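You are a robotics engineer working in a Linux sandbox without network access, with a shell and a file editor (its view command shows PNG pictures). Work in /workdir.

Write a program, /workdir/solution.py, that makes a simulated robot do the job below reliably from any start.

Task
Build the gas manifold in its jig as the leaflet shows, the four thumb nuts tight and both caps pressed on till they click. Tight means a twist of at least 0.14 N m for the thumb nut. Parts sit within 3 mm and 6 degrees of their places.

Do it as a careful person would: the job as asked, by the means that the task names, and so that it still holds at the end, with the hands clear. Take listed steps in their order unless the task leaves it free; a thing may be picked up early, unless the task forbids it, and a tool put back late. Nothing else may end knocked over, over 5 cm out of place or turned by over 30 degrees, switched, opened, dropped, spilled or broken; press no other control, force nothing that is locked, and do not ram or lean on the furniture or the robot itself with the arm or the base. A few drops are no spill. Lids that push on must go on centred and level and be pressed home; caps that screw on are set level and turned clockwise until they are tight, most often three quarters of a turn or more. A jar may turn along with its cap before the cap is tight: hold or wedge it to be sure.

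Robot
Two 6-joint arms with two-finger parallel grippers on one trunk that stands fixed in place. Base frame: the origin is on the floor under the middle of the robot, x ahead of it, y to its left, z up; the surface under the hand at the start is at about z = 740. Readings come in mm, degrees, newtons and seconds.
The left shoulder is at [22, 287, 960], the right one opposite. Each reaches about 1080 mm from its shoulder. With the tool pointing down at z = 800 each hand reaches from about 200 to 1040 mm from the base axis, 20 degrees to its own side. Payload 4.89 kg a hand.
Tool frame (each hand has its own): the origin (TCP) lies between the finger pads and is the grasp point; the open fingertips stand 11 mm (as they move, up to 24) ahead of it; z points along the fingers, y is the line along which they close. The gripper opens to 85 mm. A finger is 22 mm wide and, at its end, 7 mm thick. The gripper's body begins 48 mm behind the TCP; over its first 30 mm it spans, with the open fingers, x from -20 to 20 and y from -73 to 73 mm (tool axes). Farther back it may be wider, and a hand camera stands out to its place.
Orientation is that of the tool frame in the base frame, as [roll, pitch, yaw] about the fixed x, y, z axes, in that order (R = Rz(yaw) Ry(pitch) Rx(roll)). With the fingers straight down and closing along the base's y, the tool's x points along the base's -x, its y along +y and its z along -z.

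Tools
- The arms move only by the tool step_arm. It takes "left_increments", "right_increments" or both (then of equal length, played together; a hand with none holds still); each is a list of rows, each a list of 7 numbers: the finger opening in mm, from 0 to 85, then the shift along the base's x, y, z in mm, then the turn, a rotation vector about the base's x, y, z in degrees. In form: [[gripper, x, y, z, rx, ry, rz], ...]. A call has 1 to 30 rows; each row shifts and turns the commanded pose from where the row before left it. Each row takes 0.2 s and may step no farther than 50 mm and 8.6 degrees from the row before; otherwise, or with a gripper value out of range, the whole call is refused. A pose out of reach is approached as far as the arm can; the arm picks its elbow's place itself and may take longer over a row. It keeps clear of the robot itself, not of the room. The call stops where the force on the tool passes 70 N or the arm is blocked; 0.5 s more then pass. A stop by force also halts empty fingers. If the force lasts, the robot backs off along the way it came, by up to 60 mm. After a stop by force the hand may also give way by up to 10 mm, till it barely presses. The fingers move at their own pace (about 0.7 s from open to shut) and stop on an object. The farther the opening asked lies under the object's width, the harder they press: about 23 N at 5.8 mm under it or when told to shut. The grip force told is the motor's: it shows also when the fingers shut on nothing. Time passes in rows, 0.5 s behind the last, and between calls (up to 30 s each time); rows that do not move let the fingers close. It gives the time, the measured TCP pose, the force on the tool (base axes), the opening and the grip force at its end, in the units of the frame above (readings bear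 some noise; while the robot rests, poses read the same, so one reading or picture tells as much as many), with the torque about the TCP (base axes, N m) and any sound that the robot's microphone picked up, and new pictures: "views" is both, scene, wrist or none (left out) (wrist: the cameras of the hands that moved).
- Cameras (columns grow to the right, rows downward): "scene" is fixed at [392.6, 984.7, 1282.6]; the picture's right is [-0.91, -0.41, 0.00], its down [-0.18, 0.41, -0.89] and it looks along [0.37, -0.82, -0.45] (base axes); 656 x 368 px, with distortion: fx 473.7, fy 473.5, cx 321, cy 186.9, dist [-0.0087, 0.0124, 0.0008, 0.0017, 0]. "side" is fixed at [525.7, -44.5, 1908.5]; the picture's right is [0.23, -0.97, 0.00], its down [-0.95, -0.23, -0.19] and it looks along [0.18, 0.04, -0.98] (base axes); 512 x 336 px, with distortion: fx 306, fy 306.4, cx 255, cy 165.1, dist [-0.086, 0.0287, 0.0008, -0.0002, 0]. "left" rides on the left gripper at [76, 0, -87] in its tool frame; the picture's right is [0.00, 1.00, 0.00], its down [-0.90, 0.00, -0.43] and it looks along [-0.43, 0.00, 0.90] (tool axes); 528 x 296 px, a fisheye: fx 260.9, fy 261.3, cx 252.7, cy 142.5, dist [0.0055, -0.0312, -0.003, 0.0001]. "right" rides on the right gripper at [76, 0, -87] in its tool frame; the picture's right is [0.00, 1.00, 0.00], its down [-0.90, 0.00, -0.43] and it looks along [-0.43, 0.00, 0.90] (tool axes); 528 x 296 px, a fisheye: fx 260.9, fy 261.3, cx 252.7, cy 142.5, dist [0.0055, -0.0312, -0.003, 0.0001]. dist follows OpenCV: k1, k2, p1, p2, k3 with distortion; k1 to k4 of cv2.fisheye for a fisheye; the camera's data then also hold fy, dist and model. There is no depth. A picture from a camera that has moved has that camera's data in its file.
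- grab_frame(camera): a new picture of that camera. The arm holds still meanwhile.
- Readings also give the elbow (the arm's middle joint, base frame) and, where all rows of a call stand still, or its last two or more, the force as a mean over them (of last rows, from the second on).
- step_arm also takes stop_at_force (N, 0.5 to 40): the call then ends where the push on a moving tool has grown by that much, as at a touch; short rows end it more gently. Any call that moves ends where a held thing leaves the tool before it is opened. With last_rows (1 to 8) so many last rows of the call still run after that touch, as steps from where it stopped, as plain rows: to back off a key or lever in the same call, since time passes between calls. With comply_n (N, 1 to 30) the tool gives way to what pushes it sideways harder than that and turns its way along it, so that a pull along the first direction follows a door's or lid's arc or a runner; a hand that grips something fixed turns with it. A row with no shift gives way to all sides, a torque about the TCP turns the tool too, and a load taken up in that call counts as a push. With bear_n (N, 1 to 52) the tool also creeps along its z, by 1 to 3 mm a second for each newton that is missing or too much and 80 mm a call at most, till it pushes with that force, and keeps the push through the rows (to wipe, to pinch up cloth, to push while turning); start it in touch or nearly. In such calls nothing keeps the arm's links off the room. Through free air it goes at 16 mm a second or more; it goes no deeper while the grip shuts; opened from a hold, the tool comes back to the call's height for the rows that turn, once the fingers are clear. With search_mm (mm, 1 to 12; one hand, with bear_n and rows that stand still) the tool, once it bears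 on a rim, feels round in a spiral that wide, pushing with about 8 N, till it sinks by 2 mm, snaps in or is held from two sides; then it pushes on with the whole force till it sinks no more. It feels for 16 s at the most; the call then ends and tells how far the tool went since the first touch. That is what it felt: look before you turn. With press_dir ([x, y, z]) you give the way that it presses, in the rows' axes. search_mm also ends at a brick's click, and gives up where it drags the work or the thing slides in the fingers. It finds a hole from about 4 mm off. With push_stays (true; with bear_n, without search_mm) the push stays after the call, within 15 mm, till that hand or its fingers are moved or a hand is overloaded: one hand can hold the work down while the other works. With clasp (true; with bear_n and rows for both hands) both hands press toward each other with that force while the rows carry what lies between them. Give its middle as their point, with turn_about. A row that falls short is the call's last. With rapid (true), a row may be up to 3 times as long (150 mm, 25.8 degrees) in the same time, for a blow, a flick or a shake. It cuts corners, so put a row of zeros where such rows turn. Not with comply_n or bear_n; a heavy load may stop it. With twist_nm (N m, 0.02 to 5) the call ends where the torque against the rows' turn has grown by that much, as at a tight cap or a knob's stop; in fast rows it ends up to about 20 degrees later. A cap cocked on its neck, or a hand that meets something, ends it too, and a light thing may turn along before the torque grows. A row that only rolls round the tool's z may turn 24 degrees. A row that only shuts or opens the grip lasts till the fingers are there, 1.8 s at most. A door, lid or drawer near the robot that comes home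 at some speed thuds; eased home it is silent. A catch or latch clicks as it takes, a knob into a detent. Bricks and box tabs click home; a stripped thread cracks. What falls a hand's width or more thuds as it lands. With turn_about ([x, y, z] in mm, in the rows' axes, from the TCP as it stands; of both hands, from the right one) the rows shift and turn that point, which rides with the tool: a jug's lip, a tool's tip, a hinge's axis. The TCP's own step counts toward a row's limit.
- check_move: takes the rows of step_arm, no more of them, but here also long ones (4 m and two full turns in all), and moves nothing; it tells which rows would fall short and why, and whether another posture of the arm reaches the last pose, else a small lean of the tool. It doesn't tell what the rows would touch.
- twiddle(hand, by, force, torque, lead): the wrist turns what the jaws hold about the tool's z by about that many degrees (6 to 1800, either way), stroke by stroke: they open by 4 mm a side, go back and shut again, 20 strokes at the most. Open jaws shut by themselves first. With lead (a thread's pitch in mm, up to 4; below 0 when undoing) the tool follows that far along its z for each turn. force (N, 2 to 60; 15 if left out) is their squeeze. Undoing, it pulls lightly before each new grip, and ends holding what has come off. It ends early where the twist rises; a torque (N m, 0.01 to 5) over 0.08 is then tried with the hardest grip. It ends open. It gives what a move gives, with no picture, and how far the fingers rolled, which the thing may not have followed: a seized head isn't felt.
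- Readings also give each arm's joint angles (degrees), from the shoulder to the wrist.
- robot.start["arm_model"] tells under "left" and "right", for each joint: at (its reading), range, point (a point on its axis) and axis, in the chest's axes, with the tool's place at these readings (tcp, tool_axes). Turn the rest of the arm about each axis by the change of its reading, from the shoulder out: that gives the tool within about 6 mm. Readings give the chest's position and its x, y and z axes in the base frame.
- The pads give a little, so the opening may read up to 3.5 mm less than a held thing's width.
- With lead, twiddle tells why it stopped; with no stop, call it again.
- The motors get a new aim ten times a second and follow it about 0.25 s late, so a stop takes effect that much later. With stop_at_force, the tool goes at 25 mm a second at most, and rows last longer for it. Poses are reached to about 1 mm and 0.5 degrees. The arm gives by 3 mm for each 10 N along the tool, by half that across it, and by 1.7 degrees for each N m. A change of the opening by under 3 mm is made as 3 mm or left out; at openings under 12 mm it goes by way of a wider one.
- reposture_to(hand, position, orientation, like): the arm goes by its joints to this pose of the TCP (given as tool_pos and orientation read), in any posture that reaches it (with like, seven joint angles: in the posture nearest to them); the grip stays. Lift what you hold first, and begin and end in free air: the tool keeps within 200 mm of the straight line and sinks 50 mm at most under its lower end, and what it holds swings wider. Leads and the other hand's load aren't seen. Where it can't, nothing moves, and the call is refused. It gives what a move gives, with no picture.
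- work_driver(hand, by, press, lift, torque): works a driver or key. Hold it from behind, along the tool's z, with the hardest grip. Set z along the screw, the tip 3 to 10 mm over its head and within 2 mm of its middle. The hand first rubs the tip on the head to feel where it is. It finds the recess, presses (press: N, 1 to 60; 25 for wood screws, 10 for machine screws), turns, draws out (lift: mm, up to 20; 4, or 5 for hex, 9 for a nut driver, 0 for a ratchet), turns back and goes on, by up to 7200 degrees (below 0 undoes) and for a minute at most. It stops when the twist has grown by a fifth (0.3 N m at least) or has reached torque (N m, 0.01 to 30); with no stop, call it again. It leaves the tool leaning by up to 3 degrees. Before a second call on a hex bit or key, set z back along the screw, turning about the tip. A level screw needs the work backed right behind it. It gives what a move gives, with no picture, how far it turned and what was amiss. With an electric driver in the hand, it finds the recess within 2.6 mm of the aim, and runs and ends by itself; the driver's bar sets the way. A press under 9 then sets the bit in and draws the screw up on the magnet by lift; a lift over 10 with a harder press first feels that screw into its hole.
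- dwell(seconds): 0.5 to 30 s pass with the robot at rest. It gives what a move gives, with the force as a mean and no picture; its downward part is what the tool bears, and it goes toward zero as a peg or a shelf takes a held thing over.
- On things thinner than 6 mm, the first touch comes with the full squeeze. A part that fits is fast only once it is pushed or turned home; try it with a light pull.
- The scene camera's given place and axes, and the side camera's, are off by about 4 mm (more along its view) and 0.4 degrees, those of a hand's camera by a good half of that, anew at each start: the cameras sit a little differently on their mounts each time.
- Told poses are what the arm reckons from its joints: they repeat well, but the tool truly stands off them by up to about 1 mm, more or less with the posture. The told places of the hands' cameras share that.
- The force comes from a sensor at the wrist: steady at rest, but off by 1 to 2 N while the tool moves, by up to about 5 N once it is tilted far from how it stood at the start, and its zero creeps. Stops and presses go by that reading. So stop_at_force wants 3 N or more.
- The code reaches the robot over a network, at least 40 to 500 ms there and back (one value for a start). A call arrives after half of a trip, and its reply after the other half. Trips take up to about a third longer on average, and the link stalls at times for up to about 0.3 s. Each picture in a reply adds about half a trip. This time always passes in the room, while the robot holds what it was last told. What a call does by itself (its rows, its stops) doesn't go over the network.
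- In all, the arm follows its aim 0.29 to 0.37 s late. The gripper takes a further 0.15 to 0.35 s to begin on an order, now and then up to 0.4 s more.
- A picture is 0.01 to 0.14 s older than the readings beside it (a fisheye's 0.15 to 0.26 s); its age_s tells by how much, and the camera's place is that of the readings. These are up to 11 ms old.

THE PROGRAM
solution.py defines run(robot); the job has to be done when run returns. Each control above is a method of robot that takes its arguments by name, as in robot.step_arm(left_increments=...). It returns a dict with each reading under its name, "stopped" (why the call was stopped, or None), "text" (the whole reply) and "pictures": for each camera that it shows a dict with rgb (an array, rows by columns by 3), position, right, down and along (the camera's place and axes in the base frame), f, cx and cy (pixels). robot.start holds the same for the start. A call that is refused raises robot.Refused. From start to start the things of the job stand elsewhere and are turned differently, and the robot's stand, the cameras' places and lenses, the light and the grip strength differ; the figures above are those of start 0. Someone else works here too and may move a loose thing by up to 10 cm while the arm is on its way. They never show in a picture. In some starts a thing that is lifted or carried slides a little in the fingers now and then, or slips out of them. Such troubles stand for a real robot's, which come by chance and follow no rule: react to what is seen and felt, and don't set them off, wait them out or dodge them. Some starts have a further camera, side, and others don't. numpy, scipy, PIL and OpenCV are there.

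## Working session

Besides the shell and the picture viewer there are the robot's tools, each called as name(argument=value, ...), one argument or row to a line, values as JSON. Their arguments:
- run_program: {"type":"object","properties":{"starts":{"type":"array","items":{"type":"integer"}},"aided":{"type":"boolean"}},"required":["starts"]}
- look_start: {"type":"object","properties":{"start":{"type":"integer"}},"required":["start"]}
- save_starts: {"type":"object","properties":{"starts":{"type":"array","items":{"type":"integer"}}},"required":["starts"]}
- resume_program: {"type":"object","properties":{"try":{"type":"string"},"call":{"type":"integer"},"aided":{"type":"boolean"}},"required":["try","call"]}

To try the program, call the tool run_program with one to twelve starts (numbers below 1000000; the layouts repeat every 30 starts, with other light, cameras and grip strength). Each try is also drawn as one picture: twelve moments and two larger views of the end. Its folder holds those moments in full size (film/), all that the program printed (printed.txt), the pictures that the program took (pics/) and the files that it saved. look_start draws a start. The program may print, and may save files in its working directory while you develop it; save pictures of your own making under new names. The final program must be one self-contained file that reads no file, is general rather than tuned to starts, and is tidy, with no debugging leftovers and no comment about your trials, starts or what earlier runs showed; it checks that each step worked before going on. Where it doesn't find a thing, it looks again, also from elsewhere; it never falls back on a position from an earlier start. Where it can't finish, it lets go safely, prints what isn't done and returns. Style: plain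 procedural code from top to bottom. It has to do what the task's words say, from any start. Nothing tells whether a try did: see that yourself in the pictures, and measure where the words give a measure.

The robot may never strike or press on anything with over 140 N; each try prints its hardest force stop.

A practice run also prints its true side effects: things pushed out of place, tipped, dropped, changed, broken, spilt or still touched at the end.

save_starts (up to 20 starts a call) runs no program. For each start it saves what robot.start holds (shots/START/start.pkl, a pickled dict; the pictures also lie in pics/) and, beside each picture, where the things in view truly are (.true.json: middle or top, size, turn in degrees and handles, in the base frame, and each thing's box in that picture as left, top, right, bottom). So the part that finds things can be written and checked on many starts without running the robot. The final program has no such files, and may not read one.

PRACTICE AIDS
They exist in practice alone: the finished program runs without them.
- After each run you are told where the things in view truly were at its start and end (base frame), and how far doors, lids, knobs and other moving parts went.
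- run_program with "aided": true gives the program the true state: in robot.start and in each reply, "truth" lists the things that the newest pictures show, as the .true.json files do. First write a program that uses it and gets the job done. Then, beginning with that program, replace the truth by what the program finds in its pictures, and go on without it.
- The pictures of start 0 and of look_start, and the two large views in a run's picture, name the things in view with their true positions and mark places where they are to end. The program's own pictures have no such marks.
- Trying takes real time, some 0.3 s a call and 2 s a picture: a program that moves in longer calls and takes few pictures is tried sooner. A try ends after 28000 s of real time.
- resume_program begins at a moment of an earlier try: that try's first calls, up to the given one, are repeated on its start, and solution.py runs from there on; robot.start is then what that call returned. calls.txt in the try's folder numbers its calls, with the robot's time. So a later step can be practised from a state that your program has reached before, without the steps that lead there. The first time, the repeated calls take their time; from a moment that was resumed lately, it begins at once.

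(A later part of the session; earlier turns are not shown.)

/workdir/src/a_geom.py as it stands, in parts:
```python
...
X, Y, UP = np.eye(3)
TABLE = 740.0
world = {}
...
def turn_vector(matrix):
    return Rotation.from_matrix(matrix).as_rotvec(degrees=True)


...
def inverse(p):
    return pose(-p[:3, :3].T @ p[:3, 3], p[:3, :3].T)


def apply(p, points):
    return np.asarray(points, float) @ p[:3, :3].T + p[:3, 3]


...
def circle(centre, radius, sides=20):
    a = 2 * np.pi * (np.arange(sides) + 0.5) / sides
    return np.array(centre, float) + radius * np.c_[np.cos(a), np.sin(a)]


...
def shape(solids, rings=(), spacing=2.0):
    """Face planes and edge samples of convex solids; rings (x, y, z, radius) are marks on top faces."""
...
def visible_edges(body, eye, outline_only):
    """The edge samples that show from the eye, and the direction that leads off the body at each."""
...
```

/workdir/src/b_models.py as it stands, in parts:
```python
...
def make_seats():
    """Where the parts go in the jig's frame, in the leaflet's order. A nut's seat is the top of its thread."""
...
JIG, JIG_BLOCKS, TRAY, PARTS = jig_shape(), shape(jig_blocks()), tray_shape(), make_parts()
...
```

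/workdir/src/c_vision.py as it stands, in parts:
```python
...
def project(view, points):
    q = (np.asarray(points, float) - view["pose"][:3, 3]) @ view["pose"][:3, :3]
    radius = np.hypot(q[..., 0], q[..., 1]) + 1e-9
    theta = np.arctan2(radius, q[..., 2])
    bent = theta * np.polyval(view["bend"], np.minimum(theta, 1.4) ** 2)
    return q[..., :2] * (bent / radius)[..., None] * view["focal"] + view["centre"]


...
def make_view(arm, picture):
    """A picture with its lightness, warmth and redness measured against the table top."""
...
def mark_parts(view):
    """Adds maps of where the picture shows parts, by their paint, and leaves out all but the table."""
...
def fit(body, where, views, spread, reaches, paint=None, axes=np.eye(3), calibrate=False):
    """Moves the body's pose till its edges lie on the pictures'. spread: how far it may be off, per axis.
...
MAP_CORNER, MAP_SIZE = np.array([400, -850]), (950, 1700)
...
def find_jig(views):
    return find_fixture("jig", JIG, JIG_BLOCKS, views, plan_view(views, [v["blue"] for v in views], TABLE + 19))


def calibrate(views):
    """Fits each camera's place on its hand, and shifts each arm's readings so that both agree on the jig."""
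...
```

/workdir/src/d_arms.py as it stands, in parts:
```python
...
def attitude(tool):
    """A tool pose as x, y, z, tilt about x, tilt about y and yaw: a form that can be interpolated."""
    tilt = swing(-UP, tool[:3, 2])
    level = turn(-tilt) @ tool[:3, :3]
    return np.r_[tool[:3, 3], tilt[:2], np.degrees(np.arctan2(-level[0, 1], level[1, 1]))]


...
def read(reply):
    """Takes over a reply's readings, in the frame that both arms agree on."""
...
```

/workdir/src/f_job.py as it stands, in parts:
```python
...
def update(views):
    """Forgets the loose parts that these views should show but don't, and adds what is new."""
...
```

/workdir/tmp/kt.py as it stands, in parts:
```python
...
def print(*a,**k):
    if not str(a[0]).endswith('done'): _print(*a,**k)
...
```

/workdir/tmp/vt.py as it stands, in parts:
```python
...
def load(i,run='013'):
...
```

```bash
cd /workdir; grep -v "plan direct" runs/014_start6/log.txt | awk -F'[[ ]' '$2>1380' | grep -v "found .* shown 1.00" | cut -c1-200 | head -90
```

```text
[1428 c654 p207]   found pipe [813.  76. 793.] tilt 6 s0.52 true-est [-0.1 -3.  19.8] tilt 2 shown 0.56
[1428 c654 p207]   found test point cap [654. 436. 748.] tilt 0 s0.81 shown 0.99
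[1428 c654 p207] things 19 True
[1442 c659 p209]   found pipe [813.  70. 811.] tilt 0 s0.71 true-est [-0.1  2.9  1.5] tilt 2 shown 0.31
[1449 c663 p209]   descend left -0.2 lateral [ 0.  -0.1]
[1450 c664 p209]   grasp opening 16.8
[1460 c668 p210]   hover jig [ 0.  -0.2  0.3] pipe [805.  49. 834.] tilt 0 s0.71 true-est [ 0.5 -2.9  1.8] tilt 2 | fit [-0.1 -0.2 -0.5] [ 0.   1.3 -0.2] [7.2 2.1]
[1466 c671 p210]   descend left 3.8 lateral [-0.1 -0. ]
[1470 c672 p210]     step_arm stopped in row 3 (left hand): it sank and bears again, or is held from two  {'the left tool went since the first touch': [-0.6, 2.5, -5.4]}
[1484 c681 p211]   descend left 1.9 lateral [-0.2 -0. ]
[1500 c693 p212]   descend left 1.7 lateral [-0.9 -0.1]
[1502 c694 p212] ## pipe at 0 mm: done
[1519 c705 p214]   descend left 0.3 lateral [0.  0.2]
[1520 c706 p214]   grasp opening 18.0
[1526 c710 p215]   hover jig [-0.6 -0.3  0.7] saddle [805. 175. 818.] tilt 0 s0.84 true-est [-0.3 -0.1  0.5] tilt 0 | fit [-0.9  0.  -0.7] [-0.   1.9 -0. ] [2.9 1.1]
[1533 c714 p215]   descend left 7.4 lateral [-0.6 -0.2]
[1543 c721 p216]   descend left -1.3 lateral [ 0.2 -0.3]
[1545 c722 p216] ## saddle at 112 mm: done
[1578 c738 p220]   descend left 0.3 lateral [-0.3 -0.2]
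[1580 c739 p220]   grasp opening 18.0
[1587 c743 p221]   hover jig [ 1.1  0.4 -1. ] saddle [806. 100. 817.] tilt 0 s0.82 true-est [ 0.9 -1.4  0.4] tilt 0 | fit [-0.2  0.  -0.1] [ 0.   0.1 -0. ] [7.8 2. ]
[1595 c750 p221]   descend left 18.0 lateral [-0.5  0.2]
[1598 c751 p221]     step_arm stopped in row 3 (right hand): it sank and bears again, or is held from two {'the right tool went since the first touch': [-0.7, -0.1, -8.5]}
[1621 c764 p222]   descend left -1.4 lateral [-0.1  0.2]
[1622 c765 p222] ## saddle at 38 mm: done
[1646 c779 p224]   descend left -0.1 lateral [-0.5  0.2]
[1647 c780 p224]   grasp opening 18.0
[1655 c784 p225]   hover jig [ 0.2  0.7 -0.9] saddle [806.  25. 816.] tilt 0 s0.73 true-est [-0.6 -1.1  0.3] tilt 0 | fit [-0.7 -0.  -0.5] [0.  3.2 0. ] [2.5 1. ]
[1660 c787 p225]   descend left 9.9 lateral [-0.1  0.1]
[1668 c788 p225]     step_arm stopped in row 3 (right hand): it sank and bears again, or is held from two {'the right tool went since the first touch': [2.2, -2.0, 0.2]}
[1671 c791 p226]   hover jig [ 0.1  0.7 -0.5] saddle [806.  26. 816.] tilt 0 s0.73 true-est [-0.8 -1.8  0.3] tilt 0 | fit [-0.6 -0.  -0.5] [0.  3.4 0. ] [2.5 1. ]
[1681 c798 p226]   descend left 9.5 lateral [ 0.  -0.3]
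[1698 c799 p226]     step_arm  {'the right tool went since the first touch': [-1.6, -3.3, 0.6]}
[1700 c800 p226] ## the saddle didn't go into its seat
[1714 c810 p226]   descend left 0.3 lateral [0.2 0.3]
[1739 c825 p228]   descend left -0.4 lateral [0.2 0.2]
[1741 c826 p228]   grasp opening 18.0
[1746 c830 p229]   hover jig [ 0.3  0.8 -0.7] saddle [805.  25. 816.] tilt 0 s0.65 true-est [-0.  -1.5  0.1] tilt 0 | fit [-1.5 -0.  -1.3] [0.  4.2 0. ] [2.2 1. ]
[1753 c834 p229]   descend left 9.8 lateral [-0.3  0.4]
[1761 c835 p229]     step_arm stopped in row 3 (right hand): it sank and bears again, or is held from two {'the right tool went since the first touch': [-2.4, -2.6, 0.5]}
[1764 c838 p230]   hover jig [ 0.1  0.9 -0.6] saddle [805.  25. 816.] tilt 0 s0.65 true-est [ 0.  -1.6  0.3] tilt 0 | fit [-1.2 -0.  -1. ] [0.  3.3 0. ] [2.2 1. ]
[1774 c845 p230]   descend left 12.9 lateral [-0.1  0.5]
[1791 c846 p230]     step_arm  {'the right tool went since the first touch': [-0.4, -2.0, 0.0]}
[1803 c854 p231]   descend left 0.6 lateral [0.  0.3]
[1804 c855 p231] ## saddle at -38 mm: done
[1811 c860 p233] plan: none for saddle []
[1811 c860 p233] search saddle [ 725.3 -278.9  740. ]
[1858 c878 p238]   descend left -0.6 lateral [-0.3 -0.4]
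[1859 c879 p238]   grasp opening 18.0
[1865 c883 p239]   hover jig [-0.2  1.  -0.3] saddle [805. -50. 816.] tilt 0 s0.58 true-est [ 0.1 -1.8 -0.2] tilt 1 | fit [-0.9 -0.  -0.7] [0.  2.8 0. ] [2.6 1. ]
[1875 c890 p239]   descend left 9.7 lateral [-0.3  1. ]
[1884 c891 p239]     step_arm stopped in row 3 (right hand): it sank and bears again, or is held from two {'the right tool went since the first touch': [-2.4, -5.3, 1.5]}
[1887 c894 p240]   hover jig [-0.   0.8 -0.1] saddle [804. -50. 815.] tilt 0 s0.58 true-est [ 0.7 -1.   0.6] tilt 1 | fit [-1.3 -0.  -1.1] [0.  2.9 0. ] [2.2 0.9]
[1897 c901 p240]   descend left 9.7 lateral [-0.   0.4]
[1914 c902 p240]     step_arm  {'the right tool went since the first touch': [-1.5, -3.0, 0.2]}
[1924 c909 p241]   descend left -0.3 lateral [0.3 0.1]
[1926 c910 p241] ## saddle at -112 mm: done
[1952 c924 p243]   descend left -0.9 lateral [0.2 0.1]
[1953 c925 p243]   grasp opening 21.6
[1960 c929 p244]   hover jig [ 0.2 -0.6  0.9] nut [824. 175. 827.] tilt 0 s0.88 true-est [-0.4 -0.4  0.5] tilt 1 | fit [ 0.9 -0.   0.5] [-0.  -1.4 -0. ] [7.1 1.4]
[1971 c936 p244]   descend left -1.1 lateral [-0.3  0.3]
[1988 c937 p244]     step_arm  {'the left tool went since the first touch': [-0.5, 2.1, -0.7]}
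[2007 c950 p245]   descend left -0.5 lateral [-0.2 -0.4]
[2009 c951 p245]   nut height -0.525251840525541
[2009 c951 p245] ## nut at 112 mm: done
[2028 c961 p247]   descend left -0.6 lateral [ 0.2 -0.3]
[2029 c962 p247]   grasp opening 21.6
[2037 c966 p248]   hover jig [ 0.2  0.9 -1.3] nut [825. 100. 826.] tilt 0 s0.90 true-est [ 1.  -1.   1.8] tilt 1 | fit [-0.  0. -0.] [ 0. -0.  0.] [1.9 1.8]
[2045 c971 p248]   descend left -0.4 lateral [-0.4  0. ]
[2054 c972 p248]     step_arm stopped in row 3 (right hand): it sank and bears again, or is held from two {'the right tool went since the first touch': [-1.6, -3.5, -0.2]}
[2078 c986 p249]   descend left -0.9 lateral [ 1.  -0.2]
[2079 c987 p249]   nut height -0.9032161354370993
[2079 c987 p249] ## nut at 38 mm: done
[2107 c1002 p251]   descend left -0.6 lateral [-1.2  0.1]
[2108 c1003 p251]   grasp opening 22.0
[2116 c1007 p252]   hover jig [1.1 1.  0.5] nut [825.  25. 827.] tilt 0 s0.87 true-est [ 0.1 -1.9 -1. ] tilt 1 | fit [ 0.4 -0.   0.1] [ 0.   0.1 -0. ] [4.1 0.4]
[2126 c1014 p252]   descend left 0.3 lateral [-1.1  0.5]
[2143 c1015 p252]     step_arm  {'the right tool went since the first touch': [0.4, -1.4, -1.2]}
[2162 c1028 p253]   descend left 0.4 lateral [ 0.2 -0. ]
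[2163 c1029 p253]   nut height 0.3803779862316044
[2163 c1029 p253] ## nut at -38 mm: done
[2191 c1043 p255]   descend left 0.1 lateral [-0.2  0.2]
[2193 c1044 p255]   grasp opening 22.0
[2201 c1048 p256]   hover jig [0.1 0.4 0.3] nut [824. -50. 826.] tilt 0 s0.86 | fit [-1.5  0.  -0.1] [-0.  -2.2  0. ] [8.  2.6]
[2206 c1051 p256]   descend left -1.5 lateral [ 0.  -0.1]
[2223 c1052 p256]     step_arm  {'the left tool went since the first touch': [1.3, -2.6, -0.7]}
[2245 c1063 p257]   descend left 0.4 lateral [0.4 0. ]
[2246 c1064 p257]   nut height 0.3656495329330729
[2246 c1064 p257] ## nut at -112 mm: done
[2264 c1074 p259]   descend left -0.5 lateral [-0.1  0.2]
```

```bash
cd /workdir; head -3 runs/014_start18/log.txt; grep "hover" runs/014_start18/log.txt | head -9| cut -c1-180; awk -F'[[ ]' '$2>640' runs/014_start18/log.txt | cut -c1-200 | head -120
```

```text
[98 c47 p22] jig [805.6  11.7 740. ] [(array([0.1, 0.6, 1.6]), array([ 0. ,  0. , -0.6])), (array([ 2.8,  0.7, -0.2]), array([ 0.2, -1.5,  0.4]))]
[98 c47 p22] things 19 True
[98 c47 p22] plan direct 1.0 valve [909. 253. 760.] tilt 0 s0.79 true-est [-0.6  0.9  0.2] tilt 0 | l [916. 254. 775.] tilt 0 cam -0.0 yaw 9 -> l [806. 124. 787.] tilt 0 cam -0.0 yaw -0
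[137 c63 p25]   hover jig [0.2 0.2 0. ] valve [799. 124. 787.] tilt 0 s0.86 true-est [-0.6 -0.3  0.1] tilt 0 | fit [-0.8 -0.2  0.6] [ 0. -0. -0.] [7.9 8.6]
[177 c87 p29]   hover jig [-0.8  0.1  0.5] valve [798.  49. 787.] tilt 0 s0.86 true-est [-0.3 -0.2  0.9] tilt 0 | fit [-0.1 -0.2 -0.4] [ 0.  -0.4 -0. ] [8.  8.6]
[232 c117 p33]   hover jig [-0.2  0.7 -0.3] valve [798. -26. 787.] tilt 0 s0.87 true-est [-1.1  1.2  0.7] tilt 0 | fit [-1.3  0.1  2.4] [-0.  -2.5  0. ] [8.  8.6]
[305 c148 p37]   hover jig [0.5 0.3 0.6] valve [ 799. -100.  788.] tilt 0 s0.88 true-est [0.3 0.4 0.5] tilt 0 | fit [-0.   0.1  1.2] [-0.  -0.5 -0. ] [8.2 8.7]
[349 c170 p41]   hover jig [ 0.1  0.5 -0.4] seal [807. 123. 802.] tilt 0 s0.88 true-est [-0.8  1.1  1.1] tilt 3 | fit [-1.   0.   0.1] [ 0.   5.3 -0. ] [8.9 6.7]
[388 c191 p45]   hover jig [-0.5  0.5 -0.1] seal [806.  48. 800.] tilt 0 s0.89 true-est [-1.2  0.8  0.5] tilt 2 | fit [-0.1  0.   0.1] [-0.   0.7 -0. ] [8.7 7.1]
[430 c216 p49]   hover jig [-0.3  0.7 -0.2] seal [806. -26. 802.] tilt 0 s0.87 true-est [-0.8  0.9  1.4] tilt 0 | fit [-1.  0.  0.] [-0.   2.9 -0. ] [8.8 7.1]
[468 c237 p53]   hover jig [-0.5  0.7  0.2] seal [ 805. -101.  801.] tilt 0 s0.89 true-est [-0.2  0.8  0.6] tilt 1 | fit [-0.9  0.  -0.1] [-0.   2.3 -0. ] [8.6 6.5]
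[519 c265 p57]   hover jig [ 0.  -0.2  0.3] pipe [806.  -1. 834.] tilt 0 s0.69 true-est [-0.3  2.9  0.3] tilt 0 | fit [0.2 0.  1. ] [-0.  -4.4  0. ] [5.9 1.7]
[660 c335 p64]   descend left -0.9 lateral [ 0.4 -0.2]
[662 c336 p64] ## saddle at 112 mm: done
[662 c336 p64] plan direct 2.1 saddle [ 706. -264.  752.] tilt 0 s0.86 true-est [-0.2  0.2 -0. ] tilt 0 | r [ 706. -264.  777.] tilt 0 cam -0.0 yaw 22 -> r [806.  49. 814.] tilt 0 cam -0.0 yaw -0
[674 c342 p66]   found saddle [ 707. -264.  752.] tilt 0 s0.88 true-est [-0.8  0.2  0.4] tilt 0 shown 1.00
[674 c342 p66] plan direct 1.1 saddle [ 707. -264.  752.] tilt 0 s0.88 true-est [-0.8  0.2  0.4] tilt 0 | r [ 707. -264.  776.] tilt 0 cam 0.0 yaw 23 -> r [806.  49. 814.] tilt 0 cam -0.0 yaw -0
[684 c346 p66]   descend left -0.6 lateral [-0.4  0. ]
[686 c347 p66]   grasp opening 18.0
[693 c351 p67]   hover jig [-0.   0.  -0.4] saddle [806.  48. 815.] tilt 0 s0.88 true-est [-1.8  1.7  0.5] tilt 1 | fit [-0.6  0.  -0.3] [-0.   2.3 -0. ] [4.8 1. ]
[704 c358 p67]   descend left 10.5 lateral [-0.2 -0.2]
[712 c359 p67]     step_arm stopped in row 3 (right hand): it sank and bears again, or is held from two {'the right tool went since the first touch': [2.8, 0.7, 0.0]}
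[715 c362 p68]   hover jig [-0.   0.  -0.3] saddle [807.  49. 816.] tilt 0 s0.88 true-est [-1.5  1.1  0.1] tilt 0 | fit [-0.6  0.  -0.4] [-0.   2.3  0. ] [4.4 1. ]
[727 c369 p68]   descend left 10.4 lateral [-0.   0.3]
[734 c370 p68]     step_arm stopped in row 3 (right hand): it sank and bears again, or is held from two {'the right tool went since the first touch': [2.7, 0.4, 0.0]}
[736 c371 p68] ## the saddle didn't go into its seat
[746 c377 p68]   descend left -0.0 lateral [0.4 0.2]
[752 c380 p68] plan direct 1.1 saddle [694.  80. 752.] tilt 0 s0.88 | r [694.  80. 776.] tilt 0 cam -0.0 yaw 30 -> r [806.  49. 814.] tilt 0 cam -0.0 yaw -0
[756 c384 p70]   found saddle [694.  81. 752.] tilt 0 s0.88 true-est [-0.9  0.   0.4] tilt 0 shown 1.00
[756 c384 p70] plan direct 1.1 saddle [694.  81. 752.] tilt 0 s0.88 true-est [-0.9  0.   0.4] tilt 0 | r [694.  81. 776.] tilt 0 cam 0.0 yaw 30 -> r [806.  49. 814.] tilt 0 cam -0.0 yaw -0
[771 c392 p70]   descend left 0.9 lateral [-0.6 -0.2]
[772 c393 p70]   grasp opening 18.0
[778 c397 p71]   hover jig [ 0.   0.2 -0.3] saddle [806.  48. 815.] tilt 0 s0.88 true-est [-1.5  1.6  0.5] tilt 0 | fit [0.5 0.  0.5] [-0.  -0.7 -0. ] [5.5 0.9]
[785 c400 p71]   descend left 9.0 lateral [0.  0.5]
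[793 c401 p71]     step_arm stopped in row 3 (right hand): it sank and bears again, or is held from two {'the right tool went since the first touch': [2.6, 0.2, 0.0]}
[809 c412 p72]   descend left 0.9 lateral [ 0.5 -0.1]
[811 c413 p72] ## saddle at 38 mm: done
[811 c413 p72] plan direct 2.1 saddle [ 657. -325.  752.] tilt 0 s0.88 true-est [0.3 0.1 0.4] tilt 0 | r [ 657. -325.  776.] tilt 0 cam 0.0 yaw 42 -> r [806. -26. 814.] tilt 0 cam -0.0 yaw -0
[818 c418 p74]   found saddle [ 657. -324.  752.] tilt 0 s0.88 true-est [-0.4 -0.5  0.4] tilt 0 shown 1.00
[818 c418 p74] plan direct 1.2 saddle [ 657. -324.  752.] tilt 0 s0.88 true-est [-0.4 -0.5  0.4] tilt 0 | r [ 657. -324.  776.] tilt 0 cam 0.0 yaw 42 -> r [806. -26. 814.] tilt 0 cam -0.0 yaw -0
[833 c426 p74]   descend left 0.1 lateral [-0.2 -0.8]
[834 c427 p74]   grasp opening 18.0
[841 c431 p75]   hover jig [-0.1  0.3 -0.5] saddle [807. -27. 816.] tilt 0 s0.88 true-est [-1.5  1.8 -0.1] tilt 0 | fit [-1.   0.  -0.7] [-0.   4.1 -0. ] [5.1 1. ]
[847 c434 p75]   descend left 10.0 lateral [0.5 0.4]
[855 c435 p75]     step_arm stopped in row 3 (right hand): it sank and bears again, or is held from two {'the right tool went since the first touch': [2.1, -0.9, 0.0]}
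[866 c442 p76]   descend left 0.5 lateral [-0.2  0.1]
[868 c443 p76] ## saddle at -38 mm: done
[868 c443 p76] plan direct 3.0 saddle [1002. -404.  751.] tilt 0 s0.80 true-est [0.  1.7 0.7] tilt 0 | r [ 999. -405.  776.] tilt 10 cam 0.2 yaw 16 -> r [ 802. -100.  814.] tilt 10 cam 0.2 yaw -0
[875 c448 p78]   found saddle [1003. -402.  752.] tilt 0 s0.89 true-est [-1.2  0.1  0.5] tilt 0 shown 1.00
[875 c448 p78] plan direct 2.1 saddle [1003. -402.  752.] tilt 0 s0.89 true-est [-1.2  0.1  0.5] tilt 0 | r [1000. -403.  776.] tilt 10 cam 0.2 yaw 18 -> r [ 802. -100.  814.] tilt 10 cam 0.2 yaw -0
[885 c452 p78]   descend left 0.1 lateral [-0.  -0.2]
[887 c453 p78]   grasp opening 18.0
[894 c457 p79]   hover jig [ 1.1  0.1 -1.2] saddle [ 806. -101.  816.] tilt 0 s0.89 true-est [-2.1  1.2 -0.3] tilt 0 | fit [ 0.6 -0.   0.5] [-0.  -0.4  0. ] [7.7 1.8]
[902 c461 p79]   descend left 11.0 lateral [ 0.4 -0.3]
[910 c462 p79]     step_arm stopped in row 3 (right hand): it sank and bears again, or is held from two {'the right tool went since the first touch': [0.8, -2.5, 0.1]}
[915 c466 p80]   hover jig [ 1.2  0.1 -0.7] saddle [ 806. -100.  816.] tilt 0 s0.89 true-est [-1.1  1.   0.2] tilt 0 | fit [-0. -0. -0.] [-0.  0.  0.] [7.7 1.9]
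[921 c469 p80]   descend left 10.3 lateral [-0.2 -0.1]
[929 c470 p80]     step_arm stopped in row 3 (right hand): it sank and bears again, or is held from two {'the right tool went since the first touch': [0.6, -3.1, 0.1]}
[931 c471 p80] ## the saddle didn't go into its seat
[943 c478 p80]   descend left 0.2 lateral [ 0.1 -0.4]
[948 c481 p80] plan direct 1.3 saddle [694.  80. 752.] tilt 0 s0.89 | r [691.  78. 776.] tilt 10 cam 0.2 yaw 30 -> r [ 802. -100.  814.] tilt 10 cam 0.2 yaw -0
[953 c485 p82]   found saddle [694.  81. 752.] tilt 0 s0.89 true-est [-0.7  0.2  0.4] tilt 0 shown 1.00
[953 c485 p82] plan direct 1.3 saddle [694.  81. 752.] tilt 0 s0.89 true-est [-0.7  0.2  0.4] tilt 0 | r [691.  79. 776.] tilt 10 cam 0.2 yaw 30 -> r [ 802. -100.  814.] tilt 10 cam 0.2 yaw -0
[967 c493 p82]   descend left -0.0 lateral [ 0.2 -0.3]
[969 c494 p82]   grasp opening 18.0
[975 c498 p83]   hover jig [ 0.8  0.1 -0.8] saddle [ 805. -100.  816.] tilt 0 s0.89 true-est [-1.3  1.9  0.2] tilt 0 | fit [ 0.4 -0.   0.3] [-0.  -0.3  0. ] [7.6 1.7]
[983 c502 p83]   descend left 10.4 lateral [-0.  -0.2]
[991 c503 p83]     step_arm stopped in row 3 (right hand): it sank and bears again, or is held from two {'the right tool went since the first touch': [1.0, -3.1, 0.2]}
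[994 c506 p84]   hover jig [ 1.1  0.1 -0.9] saddle [ 807. -100.  815.] tilt 0 s0.89 true-est [-1.5  1.5 -0.4] tilt 0 | fit [ 0.4 -0.   0.3] [-0.  -0.3  0. ] [7.7 1.8]
[1006 c513 p84]   descend left 10.5 lateral [ 0.1 -0.8]
[1023 c514 p84]     step_arm  {'the right tool went since the first touch': [-0.5, 0.1, -0.1]}
[1025 c515 p84] ## the saddle didn't go into its seat
[1041 c525 p84]   descend left 0.5 lateral [ 0.  -0.8]
[1047 c528 p84] plan direct 1.3 saddle [694.  80. 752.] tilt 0 s0.89 | r [691.  78. 776.] tilt 10 cam 0.2 yaw 30 -> r [ 802. -100.  814.] tilt 10 cam 0.2 yaw -0
[1051 c532 p86]   found saddle [694.  80. 752.] tilt 0 s0.90 true-est [-0.6 -0.3  0.4] tilt 0 shown 1.00
[1051 c532 p86] plan direct 1.3 saddle [694.  80. 752.] tilt 0 s0.90 true-est [-0.6 -0.3  0.4] tilt 0 | r [691.  79. 776.] tilt 10 cam 0.2 yaw 31 -> r [ 802. -100.  814.] tilt 10 cam 0.2 yaw -0
[1061 c536 p86]   descend left 0.3 lateral [ 0.3 -0.1]
[1063 c537 p86]   grasp opening 18.0
[1069 c541 p87]   hover jig [ 1.1  0.2 -0.7] saddle [ 806. -100.  816.] tilt 0 s0.90 true-est [-1.6  1.   0. ] tilt 0 | fit [ 0.3 -0.   0.2] [-0.  -0.2  0. ] [7.5 1.8]
[1081 c548 p87]   descend left 10.3 lateral [0.3 0.1]
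[1087 c549 p87]     step_arm stopped in row 3 (right hand): it sank and bears again, or is held from two {'the right tool went since the first touch': [-2.4, -1.5, -0.1]}
[1103 c560 p88]   descend left 0.1 lateral [ 0.2 -0.2]
[1105 c561 p88] ## saddle at -112 mm: done
[1105 c561 p88] plan direct 3.6 nut [ 718. -361.  749.] tilt 78 s0.87 | r [ 728. -338.  766.] tilt 43 cam -0.7 yaw 67 -> r [816. 118. 831.] tilt 35 cam 0.6 yaw 30
[1114 c566 p90]   found nut [ 718. -361.  749.] tilt 78 s0.88 shown 1.00
[1114 c566 p90] plan direct 2.6 nut [ 718. -361.  749.] tilt 78 s0.88 | r [ 728. -338.  766.] tilt 43 cam -0.7 yaw 67 -> r [816. 118. 831.] tilt 35 cam 0.6 yaw 30
[1123 c570 p90]   descend left -0.2 lateral [-0.2  0.1]
[1125 c571 p90]   grasp opening 21.6
[1127 c572 p90]     step_arm stopped in row 3 (right hand): the held thing left the tool; the commanded  {}
[1127 c572 p90] ## the nut slipped out of the fingers
[1129 c573 p90] plan direct 3.6 nut [694. -96. 749.] tilt 78 s0.86 true-est [-1.1  0.4 -0.1] tilt 77 | r [691. -71. 766.] tilt 43 cam -0.7 yaw 96 -> r [816. 118. 831.] tilt 35 cam 0.6 yaw 30
[1134 c577 p92]   found nut [693. -96. 749.] tilt 78 s0.90 true-est [-0.2  0.5 -0.1] tilt 77 shown 1.00
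[1134 c577 p92] plan direct 2.6 nut [693. -96. 749.] tilt 78 s0.90 true-est [-0.2  0.5 -0.1] tilt 77 | r [690. -71. 766.] tilt 43 cam -0.7 yaw 97 -> r [816. 118. 831.] tilt 35 cam 0.6 yaw 30
[1146 c582 p92]   descend left 0.3 lateral [-0.1  0.1]
[1147 c583 p92]   grasp opening 21.6
[1155 c587 p93]   hover jig [ 0.7  1.6 -0.6] nut [826. 123. 827.] tilt 0 s0.90 true-est [-0.   1.9 -0.6] tilt 1 | fit [-0.5  0.  -0.1] [-0.  -0.2  0. ] [7.8 2.8]
[1166 c594 p93]   descend left 8.6 lateral [ 0.  -0.7]
[1170 c595 p93]     step_arm stopped in row 3 (right hand): it sank and bears again, or is held from two {'the right tool went since the first touch': [-0.8, -0.9, -7.2]}
[1192 c605 p94]   descend left -0.9 lateral [-0.3 -0.2]
[1194 c606 p94]   nut height -0.9240166123590972
[1194 c606 p94] ## nut at 112 mm: done
[1194 c606 p94] plan direct 3.7 nut [ 721. -197.  749.] tilt 78 s0.86 true-est [-0.7 -0.   1.7] tilt 90 | l [ 696. -204.  767.] tilt 43 cam 0.7 yaw 16 -> l [831.  59. 831.] tilt 35 cam -0.6 yaw 60
[1202 c611 p96]   found nut [ 721. -198.  749.] tilt 78 s0.83 true-est [-1.3  0.9  2. ] tilt 90 shown 1.00
[1202 c611 p96]   found nut [ 719. -363.  749.] tilt 78 s0.84 shown 0.84
[1202 c611 p96] plan direct 2.7 nut [ 721. -198.  749.] tilt 78 s0.83 true-est [-1.3  0.9  2. ] tilt 90 | l [ 696. -204.  766.] tilt 43 cam 0.7 yaw 14 -> l [831.  59. 831.] tilt 35 cam -0.6 yaw 60
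[1213 c616 p96]   descend left -0.2 lateral [ 0.1 -0.1]
[1215 c617 p96]   grasp opening 22.0
[1223 c621 p97]   hover jig [-0.  -0.5  0.8] nut [825.  48. 826.] tilt 0 s0.83 true-est [-0.3  1.6  1.7] tilt 13 | fit [ 1.5 -0.   0.8] [-0.  -2.6 -0. ] [5.9 0.8]
[1230 c625 p97]   descend left 5.9 lateral [ 0.1 -0.1]
[1235 c626 p97]     step_arm stopped in row 3 (left hand): it sank and bears again, or is held from two  {'the left tool went since the first touch': [0.2, -0.7, -7.0]}
[1251 c635 p98]   descend left -0.5 lateral [-0.  -0.2]
[1252 c636 p98]   nut height -0.4817714298531244
[1252 c636 p98] ## nut at 38 mm: done
[1252 c636 p98] plan direct 3.6 nut [ 719. -363.  749.] tilt 78 s0.84 | r [ 728. -339.  766.] tilt 43 cam -0.7 yaw 68 -> r [815. -29. 831.] tilt 35 cam 0.6 yaw 15
[1265 c642 p100]   found nut [ 717. -362.  749.] tilt 78 s0.89 shown 1.00
[1265 c642 p100] plan direct 2.6 nut [ 717. -362.  749.] tilt 78 s0.89 | r [ 727. -338.  766.] tilt 43 cam -0.7 yaw 67 -> r [815. -29. 831.] tilt 35 cam 0.6 yaw 15
[1275 c646 p100]   descend left 0.1 lateral [0.1 0.1]
[1276 c647 p100]   grasp opening 21.6
[1284 c651 p101]   hover jig [0.5 0.9 0. ] nut [826. -27. 826.] tilt 0 s0.89 | fit [-0.7  0.1  0.4] [-0. -1.  0.] [7.9 2.9]
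[1296 c658 p101]   descend left 1.1 lateral [-0.7  0.3]
[1313 c659 p101]     step_arm  {'the right tool went since the first touch': [1.1, -2.6, -1.8]}
[1331 c670 p102]   descend left 0.7 lateral [-0.3  0.4]
[1333 c671 p102]   nut height 0.655898114860721
[1333 c671 p102] ## nut at -38 mm: done
[1333 c671 p102] plan direct 3.7 nut [ 689. -467.  749.] tilt 78 s0.83 true-est [ 0.3  1.6 -0. ] tilt 77 | r [ 686. -443.  768.] tilt 36 cam 0.6 yaw -84 -> r [ 832. -112.  829.] tilt 42 cam -0.7 yaw -
[1342 c676 p104]   found nut [ 689. -467.  749.] tilt 78 s0.91 true-est [-0.2  2.4  0.1] tilt 77 shown 1.00
[1342 c676 p104] plan direct 2.8 nut [ 689. -467.  749.] tilt 78 s0.91 true-est [-0.2  2.4  0.1] tilt 77 | r [ 687. -444.  768.] tilt 36 cam 0.6 yaw -84 -> r [ 832. -112.  829.] tilt 42 cam -0.7 yaw -
[1357 c684 p104]   descend left 0.9 lateral [0.8 0. ]
[1358 c685 p104]   grasp opening 21.6
[1366 c689 p105]   hover jig [-0.1  0.8  0.4] nut [ 826. -100.  826.] tilt 0 s0.91 true-est [0.4 1.4 0.2] tilt 0 | fit [0.1 0.  0.1] [ 0.  -0.2  0. ] [6.6 1.2]
[1372 c692 p105]   descend left -0.5 lateral [-0.3 -0.9]
[1390 c693 p105]     step_arm  {'the right tool went since the first touch': [-1.0, -2.9, -1.1]}
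```

```bash
cd /workdir; head -1 runs/014_start28/log.txt; grep "hover" runs/014_start28/log.txt | cut -c1-130; grep -A9 "inlet cap.*hover\|hover.*inlet cap" runs/014_start28/log.txt | cut -c1-200 | head -30; for s in 6 9 18; do grep -A6 "hover.*cap" runs/014_start$s/log.txt | grep -v plan | cut -c1-180; done
```

```text
[88 c47 p22] jig [804.2 212.6 740. ] [(array([ 0.4,  1.4, -0.3]), array([ 0.,  0., -1.])), (array([-0.2, -1.1,  3.7]), array([-0.4,  1.8,  0.1]))]
[124 c60 p25]   hover jig [0.3 0.  0.4] valve [797. 325. 787.] tilt 0 s0.87 true-est [-0.  -0.2 -0.3] tilt 0 | fit [-0.8  0.1 -0.4
[162 c84 p29]   hover jig [-0.2  0.5  0.6] valve [797. 250. 788.] tilt 0 s0.87 true-est [-0.2  0.2  0.4] tilt 0 | fit [-0.   0.1 -
[234 c129 p35]   hover jig [-0.1  0.4  0.9] valve [796. 175. 787.] tilt 0 s0.86 true-est [ 0.2 -0.1 -0.3] tilt 1 | fit [-0.4  0.1 
[318 c181 p41]   hover jig [-0.2  0.9 -0.1] valve [797. 100. 787.] tilt 0 s0.86 true-est [ 1.2 -2.   0.5] tilt 1 | fit [-2.  -0.1 
[365 c210 p45]   hover jig [ 0.4 -0.2  0.3] seal [805. 326. 801.] tilt 0 s0.88 true-est [ 0.1 -0.5  2.1] tilt 14 | fit [-1.8  0.  
[401 c234 p49]   hover jig [-0.   0.4  0.8] seal [806. 250. 801.] tilt 0 s0.89 true-est [-0.5 -0.   1. ] tilt 1 | fit [-0.4  0.   
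[442 c262 p53]   hover jig [ 0.2 -0.1  0.6] seal [805. 175. 800.] tilt 0 s0.89 true-est [ 0.3 -0.   1.1] tilt 6 | fit [-1.2  0.  -
[486 c291 p57]   hover jig [-0.1  0.5 -0. ] seal [805. 100. 803.] tilt 0 s0.88 true-est [ 1.  -1.9  0.8] tilt 2 | fit [-1.1 -0.  -
[544 c317 p61]   hover jig [ 0.6 -0.1  0.8] pipe [804. 199. 834.] tilt 0 s0.75 true-est [-0.1  4.  -0. ] tilt 0 | fit [-0.1  0.  -
[620 c366 p66]   hover jig [-0.4 -0.2  0.7] saddle [805. 326. 818.] tilt 0 s0.79 true-est [-1.  -0.6 -1.5] tilt 0 | fit [0.4 0.  0
[665 c393 p70]   hover jig [0.6 0.5 0.1] saddle [805. 249. 816.] tilt 0 s0.90 true-est [ 1.2 -1.5 -0.7] tilt 0 | fit [ 0. -0. -0.]
[726 c429 p74]   hover jig [ 0.   0.6 -0. ] saddle [805. 174. 816.] tilt 0 s0.90 true-est [-2.1 -1.5  0.5] tilt 1 | fit [ 0.5 -0. 
[790 c467 p78]   hover jig [-1.   0.9  0.4] saddle [804. 100. 816.] tilt 0 s0.89 true-est [ 1.3 -1.7  0.3] tilt 0 | fit [ 0.1 -0. 
[848 c502 p82]   hover jig [ 0.2 -0.2  0.9] nut [825. 325. 827.] tilt 0 s0.91 | fit [0.4 0.  0.3] [ 0.  -0.7  0. ] [7.4 1.6]
[926 c543 p86]   hover jig [ 0.1  1.2 -0.1] nut [825. 250. 826.] tilt 0 s0.85 true-est [-0.1 -1.2  0.5] tilt 2 | fit [-0.5  0.1 -0
[1001 c580 p90]   hover jig [ 0.8 -0.   0.6] nut [825. 174. 825.] tilt 0 s0.91 true-est [ 0.4 -0.5  2.1] tilt 1 | fit [ 0.3 -0.   
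[1082 c621 p94]   hover jig [0.3 0.6 0.2] nut [823. 100. 827.] tilt 0 s0.91 true-est [ 0.6 -2.1  0.2] tilt 1 | fit [-1.  -0.  -0.5
[1149 c658 p98]   hover jig [-0.5 -0.4  1.1] test point cap [804. 358. 832.] tilt 0 s0.88 | fit [-0.6  0.   0.5] [-0.  -3.2 -0. ] 
[1206 c691 p102]   hover jig [-0.6  0.   1.4] inlet cap [803.  15. 857.] tilt 0 s0.93 | fit [-0.4  0.  -0.1] [ 0.  -1.7  0. ] [6.7
[1206 c691 p102]   hover jig [-0.6  0.   1.4] inlet cap [803.  15. 857.] tilt 0 s0.93 | fit [-0.4  0.  -0.1] [ 0.  -1.7  0. ] [6.7 5.3]
[1215 c698 p102]   descend left 11.8 lateral [ 0.3 -0.8]
[1223 c699 p102]     step_arm stopped in row 3 (left hand): it sank and bears again, or is held from two  {'the left tool went since the first touch': [0.0, -0.4, -1.7], 'heard': 'snap'}
[1236 c709 p103]   descend left -2.5 lateral [0.2 0.3]
[1238 c710 p103] ## the inlet cap doesn't sit right
[1238 c710 p103] plan: none for inlet cap []
[1238 c710 p103] search inlet cap [803.7  15.6 827. ]
[1252 c718 p106] plan: none for inlet cap []
[1252 c718 p106] search inlet cap None
[1292 c743 p118] things 18 False
[2272 c1079 p260]   hover jig [-0.4  0.4  0.6] test point cap [804. 208. 832.] tilt 0 s0.86 | fit [-0.7 -0.   0.3] [ 0.  -3.2  0. ] [8.7 7. ]
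[2282 c1086 p260]   descend left 0.8 lateral [-0.2  0.1]
[2286 c1087 p260]     step_arm stopped in row 3 (left hand): it sank and bears again, or is held from two  {'the left tool went since the first touch': [1.3, 0.4, -1.0], 'heard': '
[2301 c1098 p261]   descend left -0.8 lateral [-0.  -0.3]
[2302 c1099 p261] ## test point cap at 146 mm: done
[2314 c1105 p263]   found inlet cap [687. 230. 749.] tilt 0 s0.94 shown 1.00
--
[2332 c1116 p264]   hover jig [ 0.3 -0.4 -0. ] inlet cap [ 805. -134.  857.] tilt 0 s0.94 | fit [-1.8 -0.   1.3] [ 0.   4.1 -0. ] [9.2 8.6]
[2337 c1119 p264]   descend left 13.5 lateral [ 0.2 -0.2]
[2342 c1120 p264]     step_arm stopped in row 3 (right hand): it sank and bears again, or is held from two {'the right tool went since the first touch': [-0.4, 1.5, -13.6], 'heard'
[2352 c1127 p265]   descend left -0.9 lateral [-0.2 -0.2]
[2353 c1128 p265] ## inlet cap at -197 mm: done
[2359 c1130 p265] ## not done: []
[1102 c636 p100]   hover jig [-0.4 -0.2  0.6] test point cap [805. 308. 831.] tilt 0 s0.86 | fit [-0.8  0.   0.5] [-0.  -1.2  0. ] [8.7 6.9]
[1107 c639 p100]   descend left 0.8 lateral [0.5 0.2]
[1116 c640 p100]     step_arm stopped in row 3 (left hand): it sank and bears again, or is held from two  {'the left tool went since the first touch': [0.8, 0.8, -4.8], 'heard': 's
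[1130 c651 p101]   descend left -0.4 lateral [ 0.3 -0.4]
[1131 c652 p101] ## test point cap at 146 mm: done
[1138 c657 p103]   found inlet cap [674. 425. 749.] tilt 0 s0.93 shown 1.00
--
[1158 c670 p104]   hover jig [-0.2 -0.1  0.9] inlet cap [805. -34. 858.] tilt 0 s0.93 | fit [-1.3  0.   2. ] [-0.  -2.1 -0. ] [9.3 8.7]
[1168 c677 p104]   descend left -0.1 lateral [-0.4 -0.1]
[1186 c678 p104]     step_arm  {'the left tool went since the first touch': [0.4, 1.7, -0.5]}
[1197 c687 p105]   descend left -1.3 lateral [ 0.4 -0.5]
[1199 c688 p105]     step_arm  {'heard': 'snap'}
[1199 c688 p105] ## inlet cap at -197 mm: done
[1205 c690 p105] ## not done: []
[1445 c725 p111]   hover jig [-0.4 -0.4  0.6] test point cap [806. 157. 831.] tilt 0 s0.85 | fit [-0.8 -0.   0.4] [ 0.  -3.6  0. ] [8.9 7.2]
[1454 c730 p111]   descend left 0.8 lateral [ 0.1 -0.3]
[1464 c731 p111]     step_arm stopped in row 3 (left hand): it sank and bears again, or is held from two  {'the left tool went since the first touch': [0.5, -0.1, -1.1], 'heard': '
[1475 c738 p112]   descend left -1.1 lateral [-0.1 -0.2]
[1476 c739 p112] ## test point cap at 146 mm: done
[1490 c745 p114]   found inlet cap [651. 231. 749.] tilt 0 s0.93 shown 1.00
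--
[1508 c754 p115]   hover jig [-0.6 -0.5  0.6] inlet cap [ 806. -185.  857.] tilt 0 s0.93 | fit [-0.8  0.   2.6] [-0.  -1.2 -0. ] [9.3 8.6]
[1520 c761 p115]   descend left 0.4 lateral [ 0.4 -0.5]
[1538 c762 p115]     step_arm  {'the right tool went since the first touch': [0.9, -0.7, -0.1]}
[1554 c772 p116]   descend left 0.5 lateral [0.3 0.7]
[1555 c773 p116]     step_arm  {'heard': 'snap'}
[1555 c773 p116] ## inlet cap at -197 mm: done
[1561 c775 p116] ## not done: []
```

```bash
cd /workdir/tmp; cat > rp.py <<'EOF'
"""offline helpers on rec.pkl"""
import pickle,sys,os,time
src=''.join(open('/workdir/src/'+f).read() for f in sorted(os.listdir('/workdir/src')) if f[0] in 'abcdef' and f.endswith('.py'))
exec(src)
np.set_printoptions(precision=2,suppress=True,linewidth=200)
NAME={'manifold pipe':'pipe','stud valve':'valve','spigot seal':'seal','pipe saddle':'saddle','thumb nut':'nut','test point cap':'test point cap','inlet dust cap':'inlet cap'}
def records(run):
    f=open(f'/workdir/runs/{run}/rec.pkl','rb'); out=[pickle.load(f)]
    while True:
        try: out.append(pickle.load(f))
        except Exception: break
    return out
def fresh(start):
    world.clear()
    world.update(robot=None, things=[], seats=make_seats(), missed=[], lost_at=None, last_view=None, surveys=0,
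                 chest=np.array(start["chest position"], float), fixed=np.full(MAP_SIZE, TABLE, np.float32),
                 arms=[{"name": name, "side": side, "offset": np.zeros(3), "mount": np.eye(4), "table": None,
                        "grip": 85, "load": None} for name, side in (("left", 1), ("right", -1))])
    read(start)
def frames(R): return [None]+[i for i in range(1,len(R)) if R[i][0]=='grab_frame']
def getview(R,i):
    name,k,r=R[i]; read(r); arm=world['arms'][k['camera']=='right']
    p=dict(r['pictures'][arm['name']]); p['rgb']=cv2.imdecode(p['rgb'],1)
    v=make_view(arm,p); v['rgb']=p['rgb']; v['truth']=r.get('truth')
    if 'tray' in world and 'top' in world: mark_parts(v)
    world['last_view']=v
    return v
def overlay(v,items=(),s=2):
    im=cv2.resize(v['rgb'][:,:,::-1].copy(),None,fx=s,fy=s,interpolation=cv2.INTER_CUBIC)
    for body,where,col in items:
        pts,_=visible_edges(body,apply(inverse(where),v['pose'][:3,3]),False)
        for q in project(v,apply(where,pts)):
            if abs(q).max()<2000: cv2.circle(im,tuple(np.round(((q+.5)*s-.5)*8).astype(int)),5,col,-1,cv2.LINE_AA,3)
    return im
def sheet(ims,cols=2,out='/workdir/tmp/a.png'):
    ims=list(ims)
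    H=max(i.shape[0] for i in ims);W=max(i.shape[1] for i in ims)
    ims=[cv2.copyMakeBorder(i,0,H-i.shape[0],0,W-i.shape[1],cv2.BORDER_CONSTANT) for i in ims]
    while len(ims)%cols: ims.append(ims[0]*0)
    cv2.imwrite(out,np.vstack([np.hstack(ims[i:i+cols]) for i in range(0,len(ims),cols)]))
EOF
cat > an1.py <<'EOF'
exec(open('rp.py').read())
for run,jy in (('014_start9',162.5),('014_start18',12)):
    R=records(run); fresh(R[0]); F=frames(R)
    V=[getview(R,F[i]) for i in range(1,23)]
    print([ (t['name'],t['centre']) for t in V[14]['truth'] if t['name'] not in NAME])
    find_jig(V[:12]); calibrate(V); print(run,world['jig'][:3,3],turn_vector(world['jig'][:3,:3]),[(a['mount'][:3,3],turn_vector(a['mount'][:3,:3]),a['offset']) for a in world['arms']])
    for v in V[12:]:
        w=fit(JIG,world['jig'],[v],(4,4,4,1,1,1),(2,1.5,1,.8,.8))
        p=v['tool'][:3,3]*(1,1,0)+760*UP
        e=w@inverse(world['jig'])
        print(v['arm']['name'],attitude(v['tool']).round(),'at ground',apply(e,p)-p,'at tcp',apply(e,v['tool'][:3,3])-v['tool'][:3,3],turn_vector(e[:3,:3]))
    sheet([overlay(v,[(JIG,world['jig'],(0,0,255))],1.5) for v in V[12:18]])
EOF
python an1.py
```

```text
Traceback (most recent call last):
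  File "/workdir/tmp/an1.py", line 4, in <module>
    V=[getview(R,F[i]) for i in range(1,23)]
       ~~~~~~~^^^^^^^^
  File "<string>", line 22, in getview
  File "<string>", line 910, in read
KeyError: 'left_orientation'
```

```bash
cd /workdir/tmp; python - <<'EOF'
exec(open('rp.py').read())
R=records('014_start9'); F=frames(R)
print(R[F[1]][2].keys()); print({k:v for k,v in R[F[1]][2]['pictures']['left'].items() if k!='rgb'}); print(R[F[1]-1][2]); print(R[F[14]][2]['truth'][:2],[t['name'] for t in R[F[14]][2]['truth']])
EOF
python - <<'EOF'
import re
s=open('/workdir/tmp/rp.py').read()
s=s.replace("name,k,r=R[i]; read(r);","name,k,r=R[i]; read(next(q[2] for q in R[i:0:-1] if 'left_orientation' in q[2]));")
open('/workdir/tmp/rp.py','w').write(s)
EOF
python an1.py
```

```text
dict_keys(['stopped', 'taken', 'truth', 'pictures'])
{'position': array([ 613.7,  140. , 1067.8]), 'right': array([0., 1., 0.]), 'down': array([ 0.9 , -0.  ,  0.43]), 'along': array([ 0.43, -0.  , -0.9 ]), 'f': 260.9, 'cx': 252.7, 'cy': 142.5, 'fy': 261.3, 'dist': array([ 0.01, -0.03, -0.  ,  0.  ]), 'model': 'fisheye', 'age_s': 0.173}
{'stopped': None, 'clock': 5.1, 'left_tool_pos': [690.1, 139.8, 979.5], 'left_orientation': [-180.0, 0.0, 180.0], 'left_contact_force': [-0.2, 0.1, -0.1], 'left_torque': [-0.03, -0.03, -0.01], 'left_opening': 85.3, 'left_grasp_force': 0.0, 'left_joint angles': [12.8, 28.2, 0.0, 78.5, 106.7, 90.0, 12.7], 'left_elbow': [254.9, 369.2, 1334.1], 'right_tool_pos': [520.0, -520.3, 1000.0], 'right_orientation': [180.0, 0.0, 179.8], 'right_contact_force': [0.1, 0.3, 0.9], 'right_torque': [-0.05, 0.02, 0.01], 'right_opening': 85.3, 'right_grasp_force': 0.0, 'right_joint angles': [-28.9, -1.9, 0.0, 113.2, 111.3, 90.0, -28.7], 'right_elbow': [51.0, -407.0, 1385.0], "left joints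 allow a turn about the tool's z of": [180.0, -160.0], 'chest position': [0.1, 0.0, 960.1], 'chest axes': [[1.0, -0.0001, 0.0], [0.0001, 1.0, 0.0], [0.0, 0.0, 1.0]], 'pictures': {}}
[{'name': 'manifold pipe', 'centre': [912.0, 170.0, 773.0], 'size': [387.0, 44.0, 67.0], 'yaw': -89.0, 'tilt': 0, 'foot_top_z': [740.0, 807.0]}, {'name': 'stud valve', 'centre': [720.0, 528.0, 760.0], 'size': [24.0, 101.0, 40.0], 'yaw': -167.0, 'tilt': 0, 'foot_top_z': [740.0, 780.0]}] ['manifold pipe', 'stud valve', 'spigot seal', 'pipe saddle', 'stud valve', 'spigot seal', 'pipe saddle', 'stud valve', 'spigot seal', 'pipe saddle', 'stud valve', 'spigot seal', 'pipe saddle', 'thumb nut', 'thumb nut', 'thumb nut']
[]
014_start9 [804.5  162.64 740.  ] [ 0.    0.   -0.06] [(array([-0.03,  1.77, -2.53]), array([-0.18, -0.08, -0.38]), array([ 0.  ,  0.  , -0.79])), (array([ 0.19, -0.75,  1.8 ]), array([0.15, 0.04, 0.09]), array([-1.04,  2.69, -0.3 ]))]
right [775.  12. 880.  30.   0. -90.] at ground [-0.42  0.27 -0.62] at tcp [ 0.23  0.19 -0.62] [ 0.04  0.31 -0.13]
right [775.  12. 880.   0. -30.   0.] at ground [-0.05 -0.16 -0.36] at tcp [ 0.6  -0.59 -0.36] [0.2  0.31 0.  ]
right [776.  12. 879.  -0.  -0. 110.] at ground [-0.2  -0.08 -0.19] at tcp [-0.05 -0.53 -0.19] [ 0.22  0.07 -0.33]
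right [774.  13. 879.   0.  -0.   0.] at ground [ 0.23  0.18 -0.92] at tcp [ 0.08 -0.19 -0.93] [ 0.18 -0.07 -0.  ]
right [ 775.   12.  879.    0.    0. -110.] at ground [-0.27 -0.1  -0.76] at tcp [-0.   -0.32 -0.76] [ 0.1   0.13 -0.15]
left [776. 270. 880. -30.   0.  90.] at ground [-0.2   0.01  0.46] at tcp [0.08 0.   0.46] [0.   0.14 0.01]
left [777. 270. 880.  -0. -30.   0.] at ground [ 0.12  0.3  -0.42] at tcp [-0.11  0.65 -0.42] [-0.17 -0.11 -0.18]
left [ 776.  270.  879.    0.   -0. -110.] at ground [-0.01 -0.12 -0.24] at tcp [ 0.09 -0.1  -0.24] [-0.01  0.05 -0.01]
left [776. 270. 879.   0.  -0.  -0.] at ground [ 0.1   0.02 -0.47] at tcp [-0.54  0.14 -0.47] [-0.06 -0.31 -0.05]
left [776. 270. 880.   0.  -0. 110.] at ground [ 0.08 -0.03  0.1 ] at tcp [ 0.14 -0.16  0.1 ] [ 0.06  0.03 -0.01]
[]
014_start18 [805.58  11.68 740.  ] [ 0.    0.   -0.01] [(array([0.09, 0.59, 1.59]), array([0.15, 0.21, 0.08]), array([ 0.  ,  0.  , -0.59])), (array([ 2.79,  0.69, -0.23]), array([ 0.31, -0.03,  0.04]), array([ 0.15, -1.51,  0.38]))]
right [ 777. -142.  881.   30.   -0.  -90.] at ground [-0.39  0.3  -0.16] at tcp [ 0.25  0.54 -0.16] [-0.11  0.3  -0.13]
right [ 777. -143.  879.   -0.  -30.    0.] at ground [-0.09  0.11  0.38] at tcp [ 0.46 -0.19  0.38] [0.15 0.26 0.1 ]
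right [ 777. -140.  881.    0.    0.  110.] at ground [-0.18 -0.07 -0.08] at tcp [ 0.16 -0.41 -0.08] [ 0.16  0.16 -0.26]
right [ 777. -141.  880.    0.   -0.    0.] at ground [ 0.09  0.23 -0.47] at tcp [ 0.03  0.11 -0.47] [ 0.06 -0.03 -0.03]
right [ 777. -142.  880.    0.   -0. -110.] at ground [-0.37 -0.03 -0.42] at tcp [-0.4  -0.19 -0.42] [ 0.08 -0.01 -0.16]
left [776. 121. 880. -30.  -0.  90.] at ground [-0.06  0.24 -0.04] at tcp [ 0.44  0.85 -0.04] [-0.29  0.24  0.06]
left [778. 120. 880.   0. -30.   0.] at ground [ 0.11  0.21 -0.41] at tcp [-0.32  0.71 -0.42] [-0.24 -0.21 -0.19]
left [ 776.  120.  880.   -0.    0. -110.] at ground [-0.04 -0.18 -0.28] at tcp [ 0.18  0.16 -0.28] [-0.16  0.1   0.07]
left [776. 119. 880.  -0.   0.   0.] at ground [ 0.09  0.12 -0.55] at tcp [-0.45  0.36 -0.55] [-0.12 -0.26 -0.07]
left [777. 121. 880.  -0.  -0. 110.] at ground [ 0.12 -0.03  0.08] at tcp [0.09 0.25 0.08] [-0.13 -0.01 -0.02]
```

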